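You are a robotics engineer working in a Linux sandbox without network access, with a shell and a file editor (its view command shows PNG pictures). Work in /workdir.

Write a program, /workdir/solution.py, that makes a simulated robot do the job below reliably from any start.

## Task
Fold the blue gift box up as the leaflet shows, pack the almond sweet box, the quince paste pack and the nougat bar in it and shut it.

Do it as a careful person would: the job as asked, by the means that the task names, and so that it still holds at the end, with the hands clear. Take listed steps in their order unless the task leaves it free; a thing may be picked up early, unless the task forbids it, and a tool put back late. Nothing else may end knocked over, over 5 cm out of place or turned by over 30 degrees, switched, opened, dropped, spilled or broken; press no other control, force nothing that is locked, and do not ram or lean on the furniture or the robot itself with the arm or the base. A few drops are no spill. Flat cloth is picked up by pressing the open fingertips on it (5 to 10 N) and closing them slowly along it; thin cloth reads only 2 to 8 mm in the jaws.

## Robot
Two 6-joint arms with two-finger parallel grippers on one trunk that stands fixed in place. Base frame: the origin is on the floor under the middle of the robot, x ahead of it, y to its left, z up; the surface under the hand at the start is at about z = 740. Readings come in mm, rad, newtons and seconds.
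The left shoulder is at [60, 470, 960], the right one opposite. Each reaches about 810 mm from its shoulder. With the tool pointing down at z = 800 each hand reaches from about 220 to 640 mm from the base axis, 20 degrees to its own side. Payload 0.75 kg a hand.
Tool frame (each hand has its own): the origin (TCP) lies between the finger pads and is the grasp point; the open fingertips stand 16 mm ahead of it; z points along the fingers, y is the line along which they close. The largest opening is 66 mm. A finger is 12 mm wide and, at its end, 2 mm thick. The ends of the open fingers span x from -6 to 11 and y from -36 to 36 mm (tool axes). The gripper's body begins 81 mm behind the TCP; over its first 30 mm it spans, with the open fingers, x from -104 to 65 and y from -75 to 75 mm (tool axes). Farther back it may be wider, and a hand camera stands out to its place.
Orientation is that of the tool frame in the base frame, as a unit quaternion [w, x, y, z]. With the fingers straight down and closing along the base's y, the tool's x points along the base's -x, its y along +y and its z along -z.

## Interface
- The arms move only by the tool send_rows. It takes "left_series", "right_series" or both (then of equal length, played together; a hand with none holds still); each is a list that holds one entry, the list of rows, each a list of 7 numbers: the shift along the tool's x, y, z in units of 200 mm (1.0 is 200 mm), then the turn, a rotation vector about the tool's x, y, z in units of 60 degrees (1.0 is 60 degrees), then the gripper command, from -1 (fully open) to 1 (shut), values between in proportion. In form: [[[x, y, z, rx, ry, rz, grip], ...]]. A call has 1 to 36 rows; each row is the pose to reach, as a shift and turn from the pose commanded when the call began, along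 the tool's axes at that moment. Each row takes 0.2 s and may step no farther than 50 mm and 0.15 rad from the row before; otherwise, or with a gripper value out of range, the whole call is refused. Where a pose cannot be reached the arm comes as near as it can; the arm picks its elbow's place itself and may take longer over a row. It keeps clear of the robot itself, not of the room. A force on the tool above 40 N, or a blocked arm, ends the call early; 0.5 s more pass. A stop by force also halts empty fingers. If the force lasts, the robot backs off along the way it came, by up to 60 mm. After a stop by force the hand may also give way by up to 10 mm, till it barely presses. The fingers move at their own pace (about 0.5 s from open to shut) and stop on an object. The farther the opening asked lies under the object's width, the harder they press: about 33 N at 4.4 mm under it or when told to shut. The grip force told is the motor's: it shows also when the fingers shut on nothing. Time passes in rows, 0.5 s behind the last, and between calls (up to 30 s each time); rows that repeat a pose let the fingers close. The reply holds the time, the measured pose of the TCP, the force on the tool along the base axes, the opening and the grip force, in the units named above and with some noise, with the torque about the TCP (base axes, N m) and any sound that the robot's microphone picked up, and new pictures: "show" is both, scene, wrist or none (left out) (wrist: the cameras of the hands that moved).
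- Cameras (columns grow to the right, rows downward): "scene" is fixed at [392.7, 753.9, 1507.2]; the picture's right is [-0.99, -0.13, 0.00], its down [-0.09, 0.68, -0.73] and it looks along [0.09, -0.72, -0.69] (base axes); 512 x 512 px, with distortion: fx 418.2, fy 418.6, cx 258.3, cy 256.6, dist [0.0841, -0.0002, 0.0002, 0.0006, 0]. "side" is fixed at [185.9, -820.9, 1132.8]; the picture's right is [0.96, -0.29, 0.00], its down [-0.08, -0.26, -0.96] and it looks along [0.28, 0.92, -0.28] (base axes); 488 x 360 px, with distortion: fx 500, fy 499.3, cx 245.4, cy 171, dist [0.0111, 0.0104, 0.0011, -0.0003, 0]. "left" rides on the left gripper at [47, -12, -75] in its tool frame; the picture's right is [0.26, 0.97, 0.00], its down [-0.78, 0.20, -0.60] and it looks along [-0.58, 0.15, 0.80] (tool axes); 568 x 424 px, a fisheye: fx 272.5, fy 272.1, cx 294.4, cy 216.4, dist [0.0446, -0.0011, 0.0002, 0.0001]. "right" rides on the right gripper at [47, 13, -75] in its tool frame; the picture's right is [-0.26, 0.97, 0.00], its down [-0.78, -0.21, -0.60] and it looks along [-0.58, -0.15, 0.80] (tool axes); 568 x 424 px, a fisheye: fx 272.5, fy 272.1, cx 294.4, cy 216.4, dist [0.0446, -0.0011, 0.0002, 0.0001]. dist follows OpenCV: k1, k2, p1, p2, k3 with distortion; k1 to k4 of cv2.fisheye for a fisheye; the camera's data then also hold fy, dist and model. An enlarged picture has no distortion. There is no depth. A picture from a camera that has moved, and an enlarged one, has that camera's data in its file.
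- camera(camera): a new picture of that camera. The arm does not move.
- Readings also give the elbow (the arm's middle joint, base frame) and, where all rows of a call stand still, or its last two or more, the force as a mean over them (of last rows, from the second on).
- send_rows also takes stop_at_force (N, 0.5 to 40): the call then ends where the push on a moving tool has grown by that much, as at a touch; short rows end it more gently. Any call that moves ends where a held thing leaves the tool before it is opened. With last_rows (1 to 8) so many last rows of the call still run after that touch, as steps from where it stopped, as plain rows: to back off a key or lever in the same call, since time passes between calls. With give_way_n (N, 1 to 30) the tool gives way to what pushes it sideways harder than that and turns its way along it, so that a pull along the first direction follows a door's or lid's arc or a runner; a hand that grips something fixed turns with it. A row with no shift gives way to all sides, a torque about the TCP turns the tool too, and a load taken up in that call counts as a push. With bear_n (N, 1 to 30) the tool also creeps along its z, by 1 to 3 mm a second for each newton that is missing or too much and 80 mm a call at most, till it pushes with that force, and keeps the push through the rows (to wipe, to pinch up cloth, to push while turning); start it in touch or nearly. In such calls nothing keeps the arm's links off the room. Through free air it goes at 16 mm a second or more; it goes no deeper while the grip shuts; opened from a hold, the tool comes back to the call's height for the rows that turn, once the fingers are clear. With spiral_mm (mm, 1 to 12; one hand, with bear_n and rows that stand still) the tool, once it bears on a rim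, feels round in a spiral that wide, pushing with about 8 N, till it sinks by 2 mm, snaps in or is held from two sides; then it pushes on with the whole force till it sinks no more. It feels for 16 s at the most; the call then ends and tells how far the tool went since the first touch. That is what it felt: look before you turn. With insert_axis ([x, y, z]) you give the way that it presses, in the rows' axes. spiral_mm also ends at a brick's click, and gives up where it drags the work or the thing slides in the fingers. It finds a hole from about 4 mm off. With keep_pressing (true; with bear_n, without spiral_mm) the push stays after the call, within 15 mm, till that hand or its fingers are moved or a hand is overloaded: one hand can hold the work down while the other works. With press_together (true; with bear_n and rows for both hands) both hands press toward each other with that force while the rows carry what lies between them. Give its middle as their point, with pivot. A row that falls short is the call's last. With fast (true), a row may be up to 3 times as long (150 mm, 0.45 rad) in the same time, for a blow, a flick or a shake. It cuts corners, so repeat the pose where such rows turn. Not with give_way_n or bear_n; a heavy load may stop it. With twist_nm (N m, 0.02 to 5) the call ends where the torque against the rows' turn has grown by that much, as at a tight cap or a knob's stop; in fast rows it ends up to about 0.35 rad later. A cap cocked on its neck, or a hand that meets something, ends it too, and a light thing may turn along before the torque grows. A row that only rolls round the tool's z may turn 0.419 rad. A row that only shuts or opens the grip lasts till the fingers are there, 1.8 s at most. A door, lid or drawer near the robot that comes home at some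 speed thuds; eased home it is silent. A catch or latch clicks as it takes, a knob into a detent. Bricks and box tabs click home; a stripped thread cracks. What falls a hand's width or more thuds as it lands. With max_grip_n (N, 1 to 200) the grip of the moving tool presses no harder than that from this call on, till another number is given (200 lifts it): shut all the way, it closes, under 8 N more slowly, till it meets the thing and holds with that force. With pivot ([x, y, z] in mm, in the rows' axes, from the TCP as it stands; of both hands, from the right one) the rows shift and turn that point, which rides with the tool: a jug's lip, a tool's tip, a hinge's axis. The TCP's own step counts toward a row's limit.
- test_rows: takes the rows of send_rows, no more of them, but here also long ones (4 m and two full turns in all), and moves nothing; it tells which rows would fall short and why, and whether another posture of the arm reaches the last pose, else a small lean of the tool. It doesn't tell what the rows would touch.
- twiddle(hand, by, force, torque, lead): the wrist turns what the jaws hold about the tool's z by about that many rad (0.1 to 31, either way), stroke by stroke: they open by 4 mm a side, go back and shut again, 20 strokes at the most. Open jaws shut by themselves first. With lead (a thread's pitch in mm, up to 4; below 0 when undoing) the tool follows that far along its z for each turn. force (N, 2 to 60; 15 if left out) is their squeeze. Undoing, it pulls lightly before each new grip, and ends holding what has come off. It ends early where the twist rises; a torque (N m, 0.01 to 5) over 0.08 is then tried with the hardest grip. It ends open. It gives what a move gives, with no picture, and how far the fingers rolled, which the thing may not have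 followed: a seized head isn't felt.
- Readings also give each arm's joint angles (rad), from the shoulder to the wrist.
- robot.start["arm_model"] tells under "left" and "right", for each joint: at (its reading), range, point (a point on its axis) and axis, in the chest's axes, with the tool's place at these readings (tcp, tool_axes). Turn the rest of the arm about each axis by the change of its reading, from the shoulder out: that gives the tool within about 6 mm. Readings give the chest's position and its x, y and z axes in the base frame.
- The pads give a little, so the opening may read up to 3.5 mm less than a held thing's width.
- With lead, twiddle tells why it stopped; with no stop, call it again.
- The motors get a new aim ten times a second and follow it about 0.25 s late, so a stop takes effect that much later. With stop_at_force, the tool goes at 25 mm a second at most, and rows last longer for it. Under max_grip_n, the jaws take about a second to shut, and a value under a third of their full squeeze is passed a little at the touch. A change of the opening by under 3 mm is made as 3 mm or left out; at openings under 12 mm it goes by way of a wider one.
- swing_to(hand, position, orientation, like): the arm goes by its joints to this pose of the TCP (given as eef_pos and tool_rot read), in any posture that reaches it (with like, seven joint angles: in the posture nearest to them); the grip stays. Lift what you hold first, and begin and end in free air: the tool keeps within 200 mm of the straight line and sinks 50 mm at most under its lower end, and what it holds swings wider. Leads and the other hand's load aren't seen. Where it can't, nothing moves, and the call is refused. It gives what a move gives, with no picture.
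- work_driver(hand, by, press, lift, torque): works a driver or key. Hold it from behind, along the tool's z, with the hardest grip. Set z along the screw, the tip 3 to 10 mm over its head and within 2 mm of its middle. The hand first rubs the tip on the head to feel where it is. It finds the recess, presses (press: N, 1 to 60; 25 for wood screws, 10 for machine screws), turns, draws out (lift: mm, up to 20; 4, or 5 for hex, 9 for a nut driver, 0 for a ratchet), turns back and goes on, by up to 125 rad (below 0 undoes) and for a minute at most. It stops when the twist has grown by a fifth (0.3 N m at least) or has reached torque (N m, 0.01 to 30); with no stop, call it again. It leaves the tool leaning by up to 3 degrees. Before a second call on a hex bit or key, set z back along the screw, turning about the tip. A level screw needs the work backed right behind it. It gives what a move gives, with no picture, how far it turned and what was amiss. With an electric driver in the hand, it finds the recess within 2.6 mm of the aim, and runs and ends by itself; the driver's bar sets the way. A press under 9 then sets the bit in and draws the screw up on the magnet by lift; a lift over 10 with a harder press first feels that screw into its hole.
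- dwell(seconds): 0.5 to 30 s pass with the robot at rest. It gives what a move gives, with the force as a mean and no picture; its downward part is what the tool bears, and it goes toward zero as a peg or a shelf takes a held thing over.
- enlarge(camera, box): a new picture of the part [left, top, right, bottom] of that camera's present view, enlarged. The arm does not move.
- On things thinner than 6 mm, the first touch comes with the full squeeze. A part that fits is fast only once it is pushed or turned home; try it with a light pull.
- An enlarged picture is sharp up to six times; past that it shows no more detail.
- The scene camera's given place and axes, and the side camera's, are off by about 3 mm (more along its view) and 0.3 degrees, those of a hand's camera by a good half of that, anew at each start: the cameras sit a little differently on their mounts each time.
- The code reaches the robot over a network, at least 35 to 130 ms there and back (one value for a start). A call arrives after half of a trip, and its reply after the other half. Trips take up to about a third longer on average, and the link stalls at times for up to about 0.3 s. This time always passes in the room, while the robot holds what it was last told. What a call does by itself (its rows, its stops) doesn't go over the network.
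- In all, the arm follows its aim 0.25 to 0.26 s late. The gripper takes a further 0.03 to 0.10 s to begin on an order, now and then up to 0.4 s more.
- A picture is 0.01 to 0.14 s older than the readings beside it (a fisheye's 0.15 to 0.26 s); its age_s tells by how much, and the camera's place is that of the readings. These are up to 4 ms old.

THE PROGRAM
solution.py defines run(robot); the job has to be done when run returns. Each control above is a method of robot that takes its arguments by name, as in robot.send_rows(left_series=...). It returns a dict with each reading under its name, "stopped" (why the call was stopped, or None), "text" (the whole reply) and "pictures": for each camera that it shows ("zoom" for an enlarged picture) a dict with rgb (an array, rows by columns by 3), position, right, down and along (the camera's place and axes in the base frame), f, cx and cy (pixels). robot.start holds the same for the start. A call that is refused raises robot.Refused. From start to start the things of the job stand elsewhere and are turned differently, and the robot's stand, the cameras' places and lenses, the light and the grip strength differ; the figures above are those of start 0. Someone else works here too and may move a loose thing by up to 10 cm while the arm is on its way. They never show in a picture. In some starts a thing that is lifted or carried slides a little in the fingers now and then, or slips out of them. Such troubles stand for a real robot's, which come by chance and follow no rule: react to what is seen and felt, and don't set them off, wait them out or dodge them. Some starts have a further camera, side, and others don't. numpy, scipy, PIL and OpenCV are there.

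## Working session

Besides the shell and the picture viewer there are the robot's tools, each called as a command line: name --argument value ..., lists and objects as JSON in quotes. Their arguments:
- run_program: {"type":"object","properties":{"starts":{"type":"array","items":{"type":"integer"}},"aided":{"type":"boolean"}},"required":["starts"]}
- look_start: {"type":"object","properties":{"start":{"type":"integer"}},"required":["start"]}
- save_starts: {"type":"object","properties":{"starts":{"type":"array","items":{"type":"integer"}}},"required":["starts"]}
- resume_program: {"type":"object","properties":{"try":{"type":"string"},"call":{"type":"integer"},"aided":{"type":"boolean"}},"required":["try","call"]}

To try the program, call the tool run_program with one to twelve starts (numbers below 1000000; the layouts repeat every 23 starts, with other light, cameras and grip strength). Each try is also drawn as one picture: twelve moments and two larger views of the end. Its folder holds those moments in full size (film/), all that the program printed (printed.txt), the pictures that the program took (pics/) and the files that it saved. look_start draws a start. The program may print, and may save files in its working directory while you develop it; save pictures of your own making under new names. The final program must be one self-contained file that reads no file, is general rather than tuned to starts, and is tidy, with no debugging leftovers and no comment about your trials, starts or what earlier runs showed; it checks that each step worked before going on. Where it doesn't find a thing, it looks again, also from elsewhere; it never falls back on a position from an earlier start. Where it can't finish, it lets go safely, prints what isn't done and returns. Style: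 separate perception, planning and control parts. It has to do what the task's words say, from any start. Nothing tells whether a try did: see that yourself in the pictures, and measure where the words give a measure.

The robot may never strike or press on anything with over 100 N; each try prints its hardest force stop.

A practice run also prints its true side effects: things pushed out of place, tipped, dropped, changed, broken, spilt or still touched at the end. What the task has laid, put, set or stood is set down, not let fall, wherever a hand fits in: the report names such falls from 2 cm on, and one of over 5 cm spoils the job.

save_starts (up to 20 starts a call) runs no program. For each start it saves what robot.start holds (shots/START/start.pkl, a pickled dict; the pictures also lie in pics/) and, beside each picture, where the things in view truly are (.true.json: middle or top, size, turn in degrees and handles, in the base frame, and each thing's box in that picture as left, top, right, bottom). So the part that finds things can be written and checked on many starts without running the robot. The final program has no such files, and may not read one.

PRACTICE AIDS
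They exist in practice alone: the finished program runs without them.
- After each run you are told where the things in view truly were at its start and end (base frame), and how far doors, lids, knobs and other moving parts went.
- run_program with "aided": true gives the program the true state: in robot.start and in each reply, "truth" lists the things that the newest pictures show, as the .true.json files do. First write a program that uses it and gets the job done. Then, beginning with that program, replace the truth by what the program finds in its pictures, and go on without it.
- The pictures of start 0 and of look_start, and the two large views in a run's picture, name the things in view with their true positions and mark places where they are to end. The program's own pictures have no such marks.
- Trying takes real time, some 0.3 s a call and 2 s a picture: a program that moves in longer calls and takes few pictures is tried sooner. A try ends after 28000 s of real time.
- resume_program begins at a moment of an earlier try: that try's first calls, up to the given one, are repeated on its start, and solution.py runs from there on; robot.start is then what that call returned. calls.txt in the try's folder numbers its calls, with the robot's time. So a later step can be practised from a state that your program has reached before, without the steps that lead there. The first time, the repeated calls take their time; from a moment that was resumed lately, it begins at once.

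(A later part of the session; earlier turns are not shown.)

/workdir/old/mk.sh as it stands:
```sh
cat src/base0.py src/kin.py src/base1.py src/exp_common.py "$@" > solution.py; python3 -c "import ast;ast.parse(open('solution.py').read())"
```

```bash
cd /workdir && ls && wc -l src/* && cat mk.sh
```

```text
__pycache__
mk.sh
old
pics
runs
shots
solution.py
src
start0
tools
view
x
  220 src/arm.py
   60 src/dev.py
  176 src/geo.py
   40 src/job.py
   55 src/plan.py
  189 src/see.py
  740 total
#!/bin/sh
# mk.sh experiment.py [state.pkl]
cd /workdir; cat src/geo.py src/see.py src/arm.py src/plan.py src/job.py src/dev.py > solution.py
if [ -n "$2" ]; then echo "STATE='$(base64 -w0 $2)'" >> solution.py; python3 -c "import pickle,sys;print('resume call',pickle.load(open('$2','rb'))[0])"; else echo "STATE=None" >> solution.py; fi
cat $1 >> solution.py; python3 -m py_compile solution.py
```

```bash
cd /workdir && cat src/geo.py src/arm.py
```

```text
import numpy as np
import cv2
from scipy.optimize import least_squares
from scipy.spatial.transform import Rotation

# ---------------------------------------------------------------- geometry
TABLE_Z = 740.0
HANDS = ("left", "right")
SIDE = {"left": 1, "right": -1}
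EX, EY, EZ = np.eye(3)


def sd(a):
    return np.sin(np.radians(a))


def cd(a):
    return np.cos(np.radians(a))


def unit(v):
    v = np.asarray(v, float)
    return v / np.linalg.norm(v)


def frame(rot=None, pos=None):
    m = np.eye(4)
    if rot is not None:
        m[:3, :3] = rot
    if pos is not None:
        m[:3, 3] = pos
    return m


def inv(m):
    return frame(m[:3, :3].T, -m[:3, :3].T @ m[:3, 3])


def rot_of(vec):
    return cv2.Rodrigues(np.array(vec, float))[0]


def vec_of(rot):
    return Rotation.from_matrix(rot).as_rotvec()


def turn(axis, degrees, point=(0, 0, 0)):
    """The turn about the line along axis through point."""
    r, p = rot_of(np.radians(degrees) * unit(axis)), np.asarray(point, float)
    return frame(r, p - r @ p)


def apply(m, pts):
    return np.asarray(pts, float) @ m[:3, :3].T + m[:3, 3]


def aim(z, y):
    """Tool axes with the fingers along z, closing as nearly along y as they can."""
    z, y = unit(z), np.asarray(y, float)
    y = unit(y - z * (y @ z))
    return np.column_stack([np.cross(y, z), y, z])


def blend(a, b, s):
    step = rot_of(s * vec_of(a[:3, :3].T @ b[:3, :3]))
    return frame(a[:3, :3] @ step, (1 - s) * a[:3, 3] + s * b[:3, 3])


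def on_table(x, y, yaw):
    return frame(rot_of(np.radians(yaw) * EZ), (x, y, TABLE_Z))


def yaw_of(m):
    return np.degrees(np.arctan2(m[1, 0], m[0, 0]))


def wrap(a):
    return (a + 180) % 360 - 180


# ---------------------------------------------------------------- the box
# Box frame: origin on the table under the middle of the floor panel, x towards
# the lid, y to the left. Outlines are those of the flat blank; each starts and
# ends on the panel's crease.
CARD = 3.0


def blank_panels():
    """name -> (parent, point on the crease, its direction, outline)."""
    def both(half):
        return half + [(x, -y) for x, y in half[::-1]]

    def corner(cx, cy, r, start, stop, n):
        return [(cx + r * cd(a), cy + r * sd(a)) for a in np.linspace(start, stop, n)]

    ear = [(60, 85), (60, 134), (63.6, 138), (101.3, 138), (115.5, 113.3), (117, 85)]
    wing = [(123, 77.5), (125, 87), (130, 97), (138, 106), (150, 118), (168.7, 131.3),
            (203.7, 131.3), (222.7, 77.5)]
    panels = {
        "floor": (None, (0, 0), EX, both([(-56.5, 88), (56.5, 88)])),
        "front": ("floor", (-56.5, 0), EY, both([(-56.5, 85.5), (-119.3, 85.5)]
                                                + corner(-119.3, 0, 10, 90, 18, 3))),
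        "back": ("floor", (56.5, 0), -EY, both([(56.5, 85.5), (120, 85.5)])),
        "lid": ("back", (120, 0), -EY, both([(120, 77.5), (230, 77.5)])),
        "tuck": ("lid", (230, 0), -EY, both([(230, 73)] + corner(262.4, 49, 24, 90, 0, 5))),
    }
    for hand, s in SIDE.items():
        def add(name, parent, y, outline):
            panels[f"{hand} {name}"] = (parent, (0, s * y), s * EX, [(u, s * v) for u, v in outline])
        add("front ear", "front", 85, [(-u, v) for u, v in ear])
        add("back ear", "back", 85, ear)
        add("outer", "floor", 88, [(-57.7, 88), (-57.7, 151.5), (57.7, 151.5), (57.7, 88)])
        add("rim", f"{hand} outer", 151.5, [(-53.6, 151.5), (-53.6, 158), (53.6, 158), (53.6, 151.5)])
        add("inner", f"{hand} rim", 158, [(-53.6, 158), (-50.7, 220), (50.7, 220), (53.6, 158)])
        add("wing", "lid", 77.5, wing)
    return {name: (parent, np.array([*point, CARD / 2]), axis, np.array(outline, float))
            for name, (parent, point, axis, outline) in panels.items()}


PANELS = blank_panels()


def fold(angles):
    """name -> the motion that takes that panel from the flat blank to its folded place."""
    out = {}
    for name, (parent, point, axis, _) in PANELS.items():
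        a = angles.get(name, 0.0)
        out[name] = np.eye(4) if parent is None else out[parent] @ turn(axis, a, point) if a else out[parent]
    return out


# ---------------------------------------------------------------- cameras
class Picture:
    """A picture with its lens and the camera's given place."""

    def __init__(self, data):
        self.rgb = np.asarray(data["rgb"])
        self.focal = np.array([data["f"], data.get("fy", data["f"])])
        self.centre = np.array([data["cx"], data["cy"]])
        self.dist = data.get("dist")
        self.fisheye = data.get("model") == "fisheye"
        u, _, v = np.linalg.svd(np.column_stack([data["right"], data["down"], data["along"]]))
        self.pose = frame(u @ v, data["position"])
        self.size = np.array(self.rgb.shape[1::-1])

    def pixels(self, pts):
        """Pixels of points given in the camera's own frame."""
        x, y, z = np.moveaxis(pts, -1, 0)
        k = self.dist
        if self.fisheye:
            r = np.hypot(x, y)
            t = np.arctan2(r, z)
            s = t * (1 + t ** 2 * (k[0] + t ** 2 * (k[1] + t ** 2 * (k[2] + t ** 2 * k[3])))) / np.maximum(r, 1e-9)
            u, v = x * s, y * s
        else:
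            z = np.maximum(z, 1e-3)
            u, v = np.clip(x / z, -3, 3), np.clip(y / z, -3, 3)
            if k is not None:
                r2 = u * u + v * v
                g = 1 + r2 * (k[0] + r2 * (k[1] + r2 * k[4]))
                u, v = (u * g + 2 * k[2] * u * v + k[3] * (r2 + 2 * u * u),
                        v * g + k[2] * (r2 + 2 * v * v) + 2 * k[3] * u * v)
        return np.stack([u, v], -1) * self.focal + self.centre

    def project(self, pts):
        return self.pixels(apply(inv(self.pose), pts))

    def holds(self, px, margin=3):
        ok = ((px > margin) & (px < self.size - 1 - margin)).all(-1)
        if self.fisheye:
            ok &= np.linalg.norm(px - self.centre, axis=-1) < 1.1 * self.focal[0] - margin
        return ok

    def sample(self, image, px):
        px = px.astype(np.float32)
        return cv2.remap(image, px[..., 0], px[..., 1], cv2.INTER_LINEAR, borderMode=cv2.BORDER_REPLICATE)


# ---------------------------------------------------------------- control
JOINTS = [0, 1, 3, 4, 5, 6]
FULL_GAP = 66.0
TIP = 16.0
TIP_MIDDLE = 2.6
# How far friction keeps each joint from its aim (rad) when it moves up or down.
LAG_UP = np.array([-4.2, -6.7, -9.6, -2.5, 0.0, -5.5]) * 1e-3
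LAG_DOWN = np.array([5.3, 17.0, 7.6, 3.5, 4.0, 6.0]) * 1e-3


class Trouble(Exception):
    """A step that cannot be completed."""


class Chain:
    """The kinematics of one arm."""

    def __init__(self, model, chest):
        self.at = np.array(model["at"])[JOINTS]
        self.range = np.array(model["range"])[JOINTS]
        self.points = np.array(model["point"])[JOINTS] + chest
        self.axes = np.array([unit(model["axis"][j]) for j in JOINTS])
        u, _, v = np.linalg.svd(np.array(model["tool_axes"]).T)
        self.home = frame(u @ v, np.array(model["tcp"]) + chest)

    def links(self, q):
        """The tool's pose, and each joint's point and axis."""
        rot, pos, points, axes = np.eye(3), np.zeros(3), [], []
        for p, a, d in zip(self.points, self.axes, q - self.at):
            points.append(rot @ p + pos)
            axes.append(rot @ a)
            rot = rot @ rot_of(a * d)
            pos = points[-1] - rot @ p
        return frame(rot, pos) @ self.home, np.array(points), np.array(axes)

    def pose(self, q):
        return self.links(q)[0]

    def solve(self, pose, q):
        """The joint angles near q that give the pose, or come nearest to it."""
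        q = np.array(q, float)
        for _ in range(40):
            now, points, axes = self.links(q)
            error = np.r_[pose[:3, 3] - now[:3, 3], 200 * vec_of(pose[:3, :3] @ now[:3, :3].T)]
            if np.abs(error).max() < 0.01:
                break
            jac = np.vstack([np.cross(axes, now[:3, 3] - points).T, 200 * axes.T])
            step = np.linalg.solve(jac.T @ jac + 4 * np.eye(6), jac.T @ error)
            q += step * min(1, 0.4 / np.abs(step).max())
            q[2] = max(q[2], 0.15)
        return q

    def posture(self, pose):
        """The joint angles for a pose, with the elbow up and the wrist not flipped."""
        q = self.solve(pose, self.at)
        if q[4] < 0:
            q = self.solve(pose, q * [1, 1, 1, 1, -1, 1] + [0, 0, 0, np.pi, 0, np.pi])
        return np.radians(wrap(np.degrees(q)))

    def reaches(self, pose, q):
        return (np.linalg.norm(self.pose(q)[:3, 3] - pose[:3, 3]) < 1
                and (q > self.range[:, 0] + 0.04).all() and (q < self.range[:, 1] - 0.04).all())


def spaced(start, goals, step, angle=0.11):
    """Poses from start through the goals, at most step (mm) and angle (rad) apart."""
    out = []
    for goal in goals:
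        length = np.linalg.norm(goal[:3, 3] - start[:3, 3])
        rotation = np.linalg.norm(vec_of(start[:3, :3].T @ goal[:3, :3]))
        n = max(1, int(np.ceil(max(length / step, rotation / angle))))
        out += [blend(start, goal, (i + 1) / n) for i in range(n)]
        start = goal
    return out


class Arm:
    """Moves one hand in true coordinates, allowing for joint offsets and friction."""

    def __init__(self, robot, readings, name):
        self.robot, self.readings, self.name, self.side = robot, readings, name, SIDE[name]
        self.chain = Chain(robot.start["arm_model"][name], np.array(robot.start["chest position"]))
        self.offset = np.zeros(6)
        self.mount = np.eye(4)
        self.camera = inv(self.read) @ Picture(robot.start["pictures"][name]).pose
        self.asked_gap = FULL_GAP
        self.forget_aim()

    def forget_aim(self):
        self.sent, self.goal, self.lag = self.read, self.pose, np.zeros(6)

    def recalibrate(self, offset, mount):
        self.goal = self.chain.pose(self.chain.solve(self.goal, self.q + self.offset) - self.offset + offset)
        self.offset, self.mount = offset, mount

    @property
    def read(self):
        w, x, y, z = self.readings[self.name + "_tool_rot"]
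        return frame(Rotation.from_quat([x, y, z, w]).as_matrix(), self.readings[self.name + "_eef_pos"])

    @property
    def q(self):
        return self.chain.solve(self.read, np.array(self.readings[self.name + "_joint angles"])[JOINTS])

    @property
    def pose(self):
        return self.chain.pose(self.q + self.offset)

    @property
    def gap(self):
        return self.readings[self.name + "_finger_gap"]

    @property
    def force(self):
        return np.array(self.readings[self.name + "_wrist_force"])

    def send(self, poses, gaps, **options):
        back = inv(self.sent)
        rows = []
        for pose, gap in zip(poses, gaps):
            d = back @ pose
            rows.append([*(d[:3, 3] / 200).tolist(), *(vec_of(d[:3, :3]) / (np.pi / 3)).tolist(),
                         float(1 - 2 * gap / FULL_GAP)])
        self.readings.update(self.robot.send_rows(**{self.name + "_series": [rows]}, **options))
        self.sent = poses[-1]
        return self.readings["stopped"]

    def lead(self, poses):
        """What to command so that the hand comes to the given poses."""
        q, lag, out = self.q, self.lag, []
        for pose in poses:
            new = self.chain.solve(pose, q + self.offset) - self.offset
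            points = self.chain.links(new)[1]
            down = LAG_DOWN.copy()
            down[1] += 7.5e-5 * (np.linalg.norm((points[4] - points[1])[:2]) - 430)
            lag = lag + np.clip(np.abs(new - q) / 0.004, 0, 1) * (np.where(new > q, LAG_UP, down) - lag)
            q = new
            out.append(self.chain.pose(q - lag))
        return out, lag

    def move(self, goals, step=35, gap=None, free=True, stay=0, **options):
        """Goes along straight lines through the goals. Returns why it was stopped, or None.

        gap is the opening of the jaws, or one for each goal; free says that the hand ends
        in free air, so that its readings tell what was last commanded.
        """
        goals = [goals] if isinstance(goals, np.ndarray) else list(goals)
        wanted = np.broadcast_to(self.asked_gap if gap is None else gap, len(goals))
        poses, gaps = [], []
        for goal, width in zip(goals, wanted):
            part = spaced(poses[-1] if poses else self.goal, [goal], step)
            poses += part
            gaps += [width] * len(part)
        poses += poses[-1:] * stay
        gaps += gaps[-1:] * stay
        while poses:
            count = min(len(poses), 30)
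            while True:
                led, lag = self.lead(poses[:count])
                parts = [spaced(a, [b], 48, 0.145) for a, b in zip([self.sent] + led, led)]
                if sum(map(len, parts)) <= 36:
                    break
                count -= 3
            self.asked_gap = gaps[count - 1]
            stopped = self.send(sum(parts, []), [g for g, part in zip(gaps, parts) for _ in part], **options)
            if stopped:
                self.forget_aim()
                return stopped
            self.goal, self.lag = poses[count - 1], lag
            if free:
                self.sent = blend(self.sent, self.chain.pose(self.q - lag), 0.7)
            poses, gaps = poses[count:], gaps[count:]
        return None

    def shift(self, by, **options):
        return self.move(frame(pos=by) @ self.goal, **options)

    def settle(self, within=1.5):
        for _ in range(2):
            if np.linalg.norm(self.pose[:3, 3] - self.goal[:3, 3]) > within:
                self.move(self.goal, stay=1)

    def travel(self, goal, then=(), **options):
        """Goes to a pose in free air: the wrist on a straight line, its joints evenly."""
        first, last = self.q + self.offset, self.chain.posture(goal)
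        if not self.chain.reaches(goal, last):
            raise Trouble(f"the {self.name} arm does not reach where it has to go")
        start, way = self.goal, []
        n = 2 + int(np.abs(last - first).max() / 0.25)
        for s in np.arange(1, n + 1) / n:
            pose = self.chain.pose((1 - s) * first + s * last)
            pose[:3, 3] = (1 - s) * start[:3, 3] + s * goal[:3, 3]
            q = self.chain.solve(pose, (1 - s) * first + s * last)
            way.append(self.chain.pose(q))
        return self.move(way + list(then), **options)

    def jaws(self, gap, rows=3, **options):
        self.asked_gap = gap
        return self.send([self.sent] * rows, [gap] * rows, **options)

    def press(self, force, rows=6, **options):
        """Bears straight down with that force, and keeps on doing so."""
        down = (self.pose[:3, :3].T @ -EZ).tolist()
        self.send([self.sent] * rows, [self.asked_gap] * rows, bear_n=force, insert_axis=down,
                  keep_pressing=True, **options)
        self.forget_aim()

    def look(self):
        """A picture from the hand's camera, with the camera's true pose."""
        self.readings.update(self.robot.dwell(seconds=0.5))
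        picture = Picture(self.robot.camera(camera=self.name)["pictures"][self.name])
        picture.hand, picture.q, picture.given = self.name, self.q, picture.pose
        picture.tool, picture.gap = self.pose, self.gap
        picture.pose = self.camera_pose(picture.q, picture.given, self.offset, self.mount)
        return picture

    def camera_pose(self, q, given, offset, mount):
        return self.chain.pose(q + offset) @ inv(self.chain.pose(q)) @ given @ mount
```

```bash
cd /workdir && cat src/see.py
```

```text
# ---------------------------------------------------------------- perception: the flat blank
def blueness(rgb):
    return rgb[..., 2].astype(np.float32) - rgb[..., 0]


def finger_corners(gap, side):
    """Corners of one finger in the tool frame."""
    return np.array([(sx * x + (2.6 if z > 0 else 0), side * (gap / 2 + y), z) for sx in (1, -1)
                     for x, thick, z in ((6, 2, 16), (23, 24, -35), (27, 25, -48), (27, 25, -72))
                     for y in (0, thick)], float)


def fill_hull(mask, picture, corners, value=1):
    """Paints the outline of a convex body."""
    steps = np.linspace(0, 1, 6)[:, None, None, None]
    pts = (corners[:, None] * steps + corners[None] * (1 - steps)).reshape(-1, 3)
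    px = np.clip(picture.project(pts), -2000, 2000)
    cv2.fillConvexPoly(mask, cv2.convexHull(px.round().astype(np.int32)), value)


def finger_mask(picture):
    """1 where the camera's own fingers may be."""
    mask = np.zeros(picture.rgb.shape[:2], np.uint8)
    for side in (1, -1):
        fill_hull(mask, picture, apply(picture.tool, finger_corners(picture.gap, side)))
    return cv2.dilate(mask, np.ones((21, 21), np.uint8)).astype(np.float32)


def draw_blank(pose, scale, size):
    """The blank from above, in a square picture that has x along its columns."""
    image = np.zeros((size, size), np.uint8)
    for _, _, _, outline in PANELS.values():
        pts = (outline @ pose[:2, :2].T + pose[:2, 3]) / scale + size // 2
        cv2.fillPoly(image, [(16 * pts).round().astype(np.int32)], 1, shift=4)
    return image


def edge_points(outline, step):
    """Points along a polygon, with its outward normals there."""
    after = np.roll(outline, -1, axis=0)
    sign = np.sign(np.sum(outline[:, 0] * after[:, 1] - outline[:, 1] * after[:, 0]))
    for a, b in zip(outline, after):
        length = np.linalg.norm(b - a)
        n = max(1, int(length / step))
        for s in (np.arange(n) + 0.5) / n if length > 5 else ():
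            yield a + s * (b - a), sign * np.array([b[1] - a[1], a[0] - b[0]]) / length


def blank_edges():
    """Points on the cut edges of the flat blank's upper face, and the normals there."""
    image = draw_blank(np.eye(4), 0.5, 1200)
    points, normals = [], []
    for _, _, _, outline in PANELS.values():
        for p, n in edge_points(outline, 4):
            x, y = (2 * (p + np.outer((1, 2, 3.5), n)) + 600).round().astype(int).T
            on_tab = abs(p[1]) > 219 and 16 < abs(p[0]) < 43
            if not on_tab and not image[y, x].any():
                points.append([*p, CARD])
                normals.append([*n, 0])
    for su in (1, -1):
        for sv in (1, -1):
            for u in np.linspace(20, 39.4, 6):
                points += [[su * u, sv * 79.7, CARD], [su * u, sv * 84.3, CARD]]
                normals += [[0, sv, 0], [0, -sv, 0]]
    return np.array(points), np.array(normals, float)


BLANK_POINTS, BLANK_NORMALS = blank_edges()


def spot_blank(picture):
    """Roughly where the flat blank lies, and how much of it shows there (0 to 1)."""
    scale, half, corner = 5.0, 62, np.array([-150.0, -550.0])
    x, y = np.meshgrid(corner[0] + scale * np.arange(230), corner[1] + scale * np.arange(290))
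    px = picture.project(np.stack([x, y, np.full_like(x, TABLE_Z)], -1))
    seen = picture.holds(px) & (picture.sample(finger_mask(picture), px) < 0.5)
    blue = picture.sample(blueness(picture.rgb), px)
    evidence = (np.clip((blue - 10) / 25, -1, 1) * seen).astype(np.float32)
    best = (-1, None)
    for yaw in range(-180, 180, 3):
        shape = draw_blank(on_table(0, 0, yaw), scale, 2 * half + 1)
        template = 2.0 * shape - cv2.dilate(shape, np.ones((9, 9), np.uint8))
        _, score, _, at = cv2.minMaxLoc(cv2.matchTemplate(evidence, template.astype(np.float32), cv2.TM_CCORR))
        if score / np.abs(template).sum() > best[0]:
            best = (score / np.abs(template).sum(), on_table(*(corner + scale * (np.array(at) + half)), yaw))
    return best[1], best[0]


def twist(x):
    """A small motion: three shifts (mm) and three turns (hundredths of a radian)."""
    return frame(rot_of(x[3:] / 100), x[:3])


def blue_borders(picture, blue, hidden, px, normals, reach):
    """How far along each normal the nearest end of blue lies, and whether there is one."""
    t = np.arange(-reach - 3, reach + 3.01, 0.5)
    lines = px[:, None] + t[:, None] * normals[:, None]
    value = np.clip(picture.sample(blue, lines), 0, None)
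    hid = picture.sample(hidden, lines) > 0.01
    over = value[:, 6:] - value[:, :-6] / 2
    ends = (value[:, :-12] > 25) & (over[:, :-6] >= 0) & (over[:, 1:-5] < 0) & ~hid[:, 12:] & ~hid[:, :-12]
    i, k = np.arange(len(px)), np.argmin(np.where(ends, np.abs(t[6:-6]), np.inf), axis=1)
    part = over[i, k] / np.maximum(over[i, k] - over[i, k + 1], 1e-6)
    return t[6:-6][k] + 0.5 * np.clip(part, 0, 1), ends[i, k] & picture.holds(px, 6)


def fit_blank(picture, guess):
    """The blank's pose as the camera sees it, that pose's weight, and the share of edges that fit."""
    blue, hidden, seen = blueness(picture.rgb), finger_mask(picture), inv(picture.pose) @ guess
    for reach in (30, 24, 18, 12, 8, 5, 3, 3, 2):
        px = picture.pixels(apply(seen, BLANK_POINTS))
        along = picture.pixels(apply(seen, BLANK_POINTS + 0.5 * np.cross(EZ, BLANK_NORMALS))) - px
        normals = along[:, ::-1] * [-1, 1] / np.linalg.norm(along, axis=1)[:, None]
        away, found = blue_borders(picture, blue, hidden, px, normals, reach)
        if found.sum() < 40:
            return seen, np.zeros((6, 6)), 0.0
        points, target, n = BLANK_POINTS[found], (px + away[:, None] * normals)[found], normals[found]

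        def misfit(x):
            return ((picture.pixels(apply(twist(x) @ seen, points)) - target) * n).sum(1)

        for _ in range(4):
            r = misfit(np.zeros(6))
            jac = np.stack([(misfit(0.01 * e) - r) / 0.01 for e in np.eye(6)], 1)
            w = (1 + (r / max(0.5, reach / 4)) ** 2) ** -2
            weight = jac.T @ (jac * w[:, None])
            seen = twist(-np.linalg.solve(weight + 0.05 * reach * np.eye(6), jac.T @ (w * r))) @ seen
    showing = picture.holds(px, 6) & (picture.sample(hidden, px[None])[0] < 0.01)
    return seen, weight, (np.abs(r) < 1).sum() / max(showing.sum(), 120)


def finger_tips(hand):
    """The corners of the open fingers that stand out in that hand's picture (tool frame)."""
    return np.array([[8.1, 33 * SIDE[hand], 15.3], [8.9, -33 * SIDE[hand], 13.7]])


def find_tips(pictures):
    """The pixels of finger_tips in pictures taken by one open hand."""
    image = np.median([p.rgb.max(-1) for p in pictures], axis=0).astype(np.uint8)
    first, r, out = pictures[0], 24, []
    for tip in finger_tips(first.hand):
        x, y = first.project(apply(first.tool, tip)).round().astype(int)
        patch = cv2.resize(image[y - r:y + r + 1, x - r:x + r + 1], None, fx=4, fy=4, interpolation=cv2.INTER_CUBIC)
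        dark = cv2.threshold(patch, 0, 1, cv2.THRESH_BINARY_INV + cv2.THRESH_OTSU)[1]
        _, labels, stats, _ = cv2.connectedComponentsWithStats(
            cv2.morphologyEx(dark, cv2.MORPH_OPEN, np.ones((5, 5), np.uint8)))
        rows, cols = np.nonzero(labels == 1 + np.argmax(stats[1:, 4]))
        ahead = -0.6 * np.sign(tip[1]) * cols - rows
        end = ahead > ahead.max() - 3
        out.append(np.array([cols[end].mean(), rows[end].mean()]) / 4 - 0.375 + [x - r, y - r])
    return np.array(out)


def calibrate(arms, views):
    """Fits the arms' joint offsets and camera mounts to views of the blank.

    A view is (picture, the blank as seen, weight, the number of the blank's place).
    Returns the blank's last place and the worst disagreement among the views (mm).
    """
    spread = np.r_[np.radians([1, 0.5, 0.5, 2.5, 2.5, 3]), 1.2, 1.2, 1.2, 0.3, 0.3, 0.3]
    places = {view[3]: view[0].pose @ view[1] for view in views}
    order = sorted(places)
    roots = [np.linalg.cholesky(np.linalg.inv(4 * np.linalg.inv(view[2]) + 0.02 * np.eye(6))).T for view in views]
    taken = {hand: [view[0] for view in views if view[0].hand == hand] for hand in HANDS}
    tips = {hand: find_tips(pictures) for hand, pictures in taken.items() if pictures}

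    def errors(x):
        own = dict(zip(HANDS, x[:24].reshape(2, 12) * spread))
        for picture, seen, _, place in views:
            p = own[picture.hand]
            camera = arms[picture.hand].camera_pose(picture.q, picture.given, p[:6], twist(p[6:]))
            e = inv(camera) @ on_table(*x[24:].reshape(-1, 3)[order.index(place)]) @ inv(seen)
            yield np.r_[e[:3, 3], 100 * vec_of(e[:3, :3])]

    def misfit(x):
        out = [x[:24]] + [root @ e for root, e in zip(roots, errors(x))]
        for hand, p in zip(HANDS, x[:24].reshape(2, 12) * spread):
            if hand in tips:
                px = taken[hand][0].pixels(apply(inv(arms[hand].camera @ twist(p[6:])), finger_tips(hand)))
                out.append((px - tips[hand]).ravel() / 0.6)
        return np.concatenate(out)

    start = np.concatenate([np.zeros(24)] + [[*places[k][:2, 3], yaw_of(places[k])] for k in order])
    x = least_squares(misfit, start, loss="cauchy", f_scale=3.0, max_nfev=20).x
    for hand, p in zip(HANDS, x[:24].reshape(2, 12) * spread):
        arms[hand].recalibrate(p[:6], twist(p[6:]))
    return on_table(*x[-3:]), [np.linalg.norm(root @ e) for root, e in zip(roots, errors(x))]
```

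```bash
cd /workdir && cat src/plan.py src/job.py src/dev.py tools/lib.py; ls x
```

```text
# ---------------------------------------------------------------- planning
# Hand poses are worked out in the box frame for the left hand, and mirrored for the right.
MIRROR = np.diag([1.0, -1.0, 1.0, 1.0])


def for_hand(hand, pose):
    return pose if hand == "left" else MIRROR @ pose @ MIRROR


def tool_at(tip, z, y, across=0.0):
    """The pose with the fingers' ends at tip, or the point that far along the tool's y from them."""
    axes = aim(z, y)
    return frame(axes, np.asarray(tip, float) - axes @ [0, across, TIP])


def leaning(out, back=0.0):
    """The way the fingers point when the hand leans outwards, and towards the lid."""
    return unit([-np.tan(np.radians(back)), -np.tan(np.radians(out)), -1])


def rolled(out, back, roll):
    """Tool axes for a leaning hand; roll 0 closes across the box, its camera on the near side."""
    return aim(leaning(out, back), [-sd(roll), cd(roll), 0])


def viewing(axes, target, distance):
    """The pose with these tool axes from which the camera sees target clear of the fingers."""
    return frame(axes, np.asarray(target, float) - axes @ (distance * unit([-0.36, 0.1, 0.93]) + [47, -12, -75]))


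def parked(hand):
    return for_hand(hand, frame(rolled(0, 0, 0), [300, 400, 1040]))


# (lean outwards, lean away from the robot, roll, distance) of the views that calibrate a hand.
SURVEY = {"left": [(0, 0, 0, 300), (35, 0, 0, 210), (30, 20, -50, 220), (0, -25, -90, 210),
                   (0, -20, 20, 220), (40, 0, 90, 230), (10, -10, 110, 200)],
          "right": [(30, 0, 0, 260), (45, 0, 10, 210), (40, 10, -50, 230), (15, -20, -90, 210),
                    (30, -25, 20, 220), (45, 0, 90, 230), (30, -15, 95, 210)]}


def crease(name, angles, along):
    """A frame on a panel's crease: x the way the unfolded panel lies, z its parent's inner side."""
    parent, point, axis, _ = PANELS[name]
    return fold(angles)[parent] @ frame(np.column_stack([np.cross(EZ, axis), -axis, EZ]), point + along * np.abs(axis))


def lifting(radius, angle, lean, gap=FULL_GAP, flip=1, sideways=0.0):
    """In a crease frame: the outer finger's end under the panel, which stands at that angle."""
    tip = radius * np.array([cd(angle), 0, sd(angle)]) + CARD / 2 * np.array([sd(angle), 0, -cd(angle)])
    z = -np.array([sd(lean), np.tan(np.radians(sideways)), cd(lean)])
    pose = tool_at(tip, z, flip * np.array([cd(lean), 0, -sd(lean)]), flip * gap / 2)
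    return pose @ frame(pos=[-TIP_MIDDLE, 0, 0])


# ---------------------------------------------------------------- the job
class Job:
    def __init__(self, robot):
        self.robot, self.readings = robot, dict(robot.start)
        self.arms = {hand: Arm(robot, self.readings, hand) for hand in HANDS}
        self.left, self.right = self.arms["left"], self.arms["right"]
        self.box = on_table(350, 150, 0)
        self.angles = {}

    def at(self, arm, pose):
        """A pose planned for the left hand in the box frame, as that arm has to take it."""
        return self.box @ for_hand(arm.name, pose)

    def park(self, arm):
        rise = max(0, 960 - arm.goal[2, 3])
        if rise:
            arm.shift(rise * EZ)
        arm.travel(parked(arm.name), gap=FULL_GAP)

    def survey(self):
        """Finds the blank, and calibrates both hands on it."""
        views = []
        self.park(self.right)
        for arm in (self.left, self.right):
            for out, back, roll, distance in SURVEY[arm.name]:
                y = np.clip(self.box[1, 3] + 20, 140, 220) if arm is self.left else -np.clip(self.box[1, 3] - 80, 20, 110)
                spot = [380, y, TABLE_Z]
                arm.travel(for_hand(arm.name, viewing(rolled(out, back, roll), spot, distance)))
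                picture = arm.look()
                seen, weight, share = fit_blank(picture, spot_blank(picture)[0])
                if share > 0.6:
                    views.append((picture, seen, weight, 0))
                    if len(views) == 1:
                        found = picture.pose @ seen
                        self.box = on_table(*found[:2, 3], yaw_of(found))
            self.park(arm)
        self.box, worst = calibrate(self.arms, views)
        note("views", len(views), np.array(worst), self.box[:2, 3], yaw_of(self.box))


# ================================================================ DEV
import pickle, base64, time, traceback
np.set_printoptions(precision=1, suppress=True, linewidth=200)
def note(*a): print(*[round(float(x),1) if isinstance(x,(float,np.floating)) else x for x in a])
class Proxy:
    def __init__(s, r, n=0): s.r=r; s.n=n; s.start=r.start; s.Refused=r.Refused; s.last=r.start; s.trace=False; s.job=None
    def __getattr__(s, k):
        f=getattr(s.r,k)
        def g(**kw):
            s.n+=1; out=f(**kw)
            if 'truth' in out: s.last=out
            for l in out['text'].split('\n'):
                if any(w in l.lower() for w in('sound','click','heard','thud','short','buckl')): print('   !',s.n,l[:150])
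            if out.get('stopped'): print('   stop',s.n,out['stopped'][:90])
            return out
        return g
def short(n): return ''.join(w[0] for w in n.split()).upper() if ' ' in n else n
TN={'front wall':'front','back wall':'back','wall top':'rim','outer wall':'outer','inner wall':'inner','lid wing':'wing','tuck flap':'tuck'}
def truth_angles(j):
    o={}
    for t in j.robot.last.get('truth',[]):
        if 'now' in t:
            n=t['name'].replace('blue gift box ','')
            for a,b in TN.items(): n=n.replace(a,b)
            o[n]=t['now']
    return o
def truth_box(j):
    T={t['name']:t for t in j.robot.last.get('truth',[])}; t=T.get('blue gift box')
    if t is None: return None,0
    ax=[(np.degrees(np.arctan2(T[k]['axis'][1],T[k]['axis'][0]))+d) for k,d in(('blue gift box front wall',-90),('blue gift box back wall',90),('blue gift box left outer wall',0)) if k in T]
    y=t['yaw']+90; y=y+np.mean([wrap(a-y) for a in ax]) if ax else y
    return on_table(t['centre'][0],t['centre'][1],y),t['tilt']
def sync(j):
    B,_=truth_box(j); j.box=j.G@B; j.angles.update({k:v for k,v in truth_angles(j).items() if k in PANELS})
def say(j,arm,tag='',across=0):
    B,tilt=truth_box(j); A=truth_angles(j); d=inv(j.box)@getattr(j,'G',np.eye(4))@B if B is not None else np.eye(4)
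    print(f'#{j.robot.n}',tag,arm.name[0],apply(inv(j.box)@arm.pose,[0,across*arm.side*arm.gap/2,TIP]),'F',(j.box[:3,:3].T@arm.force).round(0).astype(int),'g%.0f'%arm.gap,
          'dB',np.r_[d[:2,3],yaw_of(d)].round(0).astype(int),'t%.0f'%tilt if tilt else '',' '.join(f'{short(k)}={v:.0f}' for k,v in sorted(A.items()) if abs(v)>1.5))
def save(j,name):
    st={k:v for k,v in j.__dict__.items() if k not in('robot','readings','arms','left','right')}
    arms={h:{k:v for k,v in a.__dict__.items() if k not in('robot','readings','chain')} for h,a in j.arms.items()}
    start={k:j.robot.start[k] for k in('arm_model','chest position')}; start['pictures']={h:{**j.robot.start['pictures'][h],'rgb':np.zeros((424,568,0))} for h in HANDS}
    pickle.dump((j.robot.n,st,arms,start,{k:v for k,v in j.readings.items() if k not in('pictures','truth','text')}),open(f'state_{name}.pkl','wb'))
    print(f'== saved {name} at call {j.robot.n} t={j.readings["time_s"]}')
def shot(j,cam='side',c=(0,0,50),r=170):
    d=j.cams.get(cam) or j.cams['scene']; cam=cam if cam in j.cams else 'scene'; p=Picture(d); x,y=p.project(apply(j.box,c)); k=p.focal[0]*r/np.linalg.norm(apply(j.box,c)-p.pose[:3,3]); w,h=p.size
    j.robot.enlarge(camera=cam,box=[int(max(0,x-k)),int(max(0,y-k*h/w)),int(min(w,x+k)),int(min(h,y+k*h/w))])
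def begin(robot):
    if STATE is None:
        j=Job(Proxy(robot)); j.cams={k:{**v,'rgb':np.zeros(v['rgb'].shape[:2]+(0,))} for k,v in robot.start['pictures'].items() if k in('scene','side')}; return j
    n,st,arms,start,rd=pickle.loads(base64.b64decode(STATE)); p=Proxy(robot,n); p.start={**rd,**robot.start,**start}
    j=Job(p); j.__dict__.update(st)
    for h in arms: j.arms[h].__dict__.update(arms[h])
    return j
def run(robot):
    j=begin(robot)
    try: experiment(j)
    except Exception: print(traceback.format_exc()[-900:])
"""exec the parts into one namespace + clearance model (dev only)"""
import os,pickle
for _f in ('geo','see','arm','plan'):
    if os.path.exists(f'/workdir/src/{_f}.py'): exec(compile(open(f'/workdir/src/{_f}.py').read(),_f,'exec'))
np.set_printoptions(precision=1,suppress=True,linewidth=200)
ST=pickle.load(open('/workdir/shots/0/start.pkl','rb'))
CH={h:Chain(ST['arm_model'][h],np.array([0,0,960.])) for h in HANDS}
def _box(x,y,z,d=6):
    g=[np.linspace(a,b,max(2,int((b-a)/d)+1)) for a,b in(x,y,z)]; P=np.stack(np.meshgrid(*g),-1).reshape(-1,3)
    return P[((P==P.min(0))|(P==P.max(0))).any(1)]
def _finger():
    P=[]
    for z in np.arange(16,-73,-3.):
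        w=np.interp(z,[-72,-48,16],[27,27,6]); t=np.interp(z,[-72,-35,16],[25,24,1.8])
        c=np.interp(z,[-48,16],[0,2.6])
        for x in np.linspace(-w,w,max(3,int(w/2))): P+=[(x+c,0,z),(x+c,t,z)]
        for y in np.linspace(0,t,max(2,int(t/4))): P+=[(w+c,y,z),(c-w,y,z)]
    return np.array(P)
_F=_finger(); _a=np.linspace(0,6.28,20)
_W=np.array([(36*np.cos(a),36*np.sin(a),z) for a in _a for z in np.arange(-96,-240,-10)])
def parts(gap,hand):
    s=SIDE[hand]; cy=(-25,0) if s>0 else (0,25)
    return {'f+':_F+[0,gap/2,0],'f-':_F*[1,-1,1]-[0,gap/2,0],'rail':_box((-22,22),(-76,76),(-96,-72)),'cam':_box((35,58),cy,(-95,-72)),'hous':_box((-125,-70),(-22,22),(-135,-90)),'wrist':_W}
def poly_d(o,P):
    a=o; b=np.roll(o,-1,0); d=b-a; t=np.clip(((P[:,None]-a)*d).sum(-1)/np.maximum((d*d).sum(-1),1e-9),0,1)
    dist=np.linalg.norm(P[:,None]-a-t[...,None]*d,axis=-1).min(1)
    c=((a[:,1]>P[:,None,1])!=(b[:,1]>P[:,None,1]))&(P[:,None,0]<a[:,0]+(P[:,None,1]-a[:,1])*d[:,0]/np.where(d[:,1]==0,1e-9,d[:,1]))
    return np.where(c.sum(1)%2==1,0,dist)
def short(n): return ''.join(w[0] for w in n.split()).upper() if ' ' in n else n
def clear(hand,P,gap,angles,B,other=None,lim=12):
    """P in box frame. other=(hand,P,gap)"""
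    out=[]; F=fold(angles); W=B@P; q=CH[hand].posture(W); ok=CH[hand].reaches(W,q); pts=CH[hand].links(q)[1]
    G={k:apply(P,v) for k,v in parts(gap,hand).items()}
    G['fore']=apply(inv(B),np.array([pts[2]*s+pts[4]*(1-s) for s in np.linspace(0,1,15)]))
    for k,X in G.items():
        r=32 if k=='fore' else 0
        if X[:,2].min()-r<lim: out.append('%s/table %.0f'%(k,X[:,2].min()-r))
        Xw=apply(B,X); d=np.linalg.norm(np.stack([np.maximum(Xw[:,0]-PLAT[0],0),np.maximum(Xw[:,2]-PLAT[1],0)]),axis=0).min()-r
        if d<25: out.append('%s/plat %.0f'%(k,d))
        for n,(_,_,_,o) in PANELS.items():
            L=apply(inv(F[n]),X); near=(np.abs(L[:,2]-1.5)<lim+2+r)&(L[:,:2]>o.min(0)-lim-r).all(1)&(L[:,:2]<o.max(0)+lim+r).all(1)
            if near.any():
                L=L[near]; d=np.hypot(poly_d(o,L[:,:2]),L[:,2]-1.5).min()-1.5-r
                if d<lim and (np.abs(F[n]-np.eye(4)).max()>1e-6): out.append('%s/%s %.0f'%(k,short(n),d))
    if other:
        from scipy.spatial import cKDTree
        for k2,v in parts(other[2],other[0]).items():
            t=cKDTree(apply(other[1],v))
            for k,X in G.items():
                d=t.query(X)[0].min()-(32 if k=='fore' else 0)
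                if d<30: out.append('%s/O%s %.0f'%(k,k2,d))
    return ('' if ok else 'UNREACH ')+'q%s r%.0f '%(np.degrees(q).round().astype(int),np.linalg.norm(pts[4]-pts[1]))+' '.join(out)
PLAT=(150,890)
e1.py
e2.py
e3.py
e4.py
```

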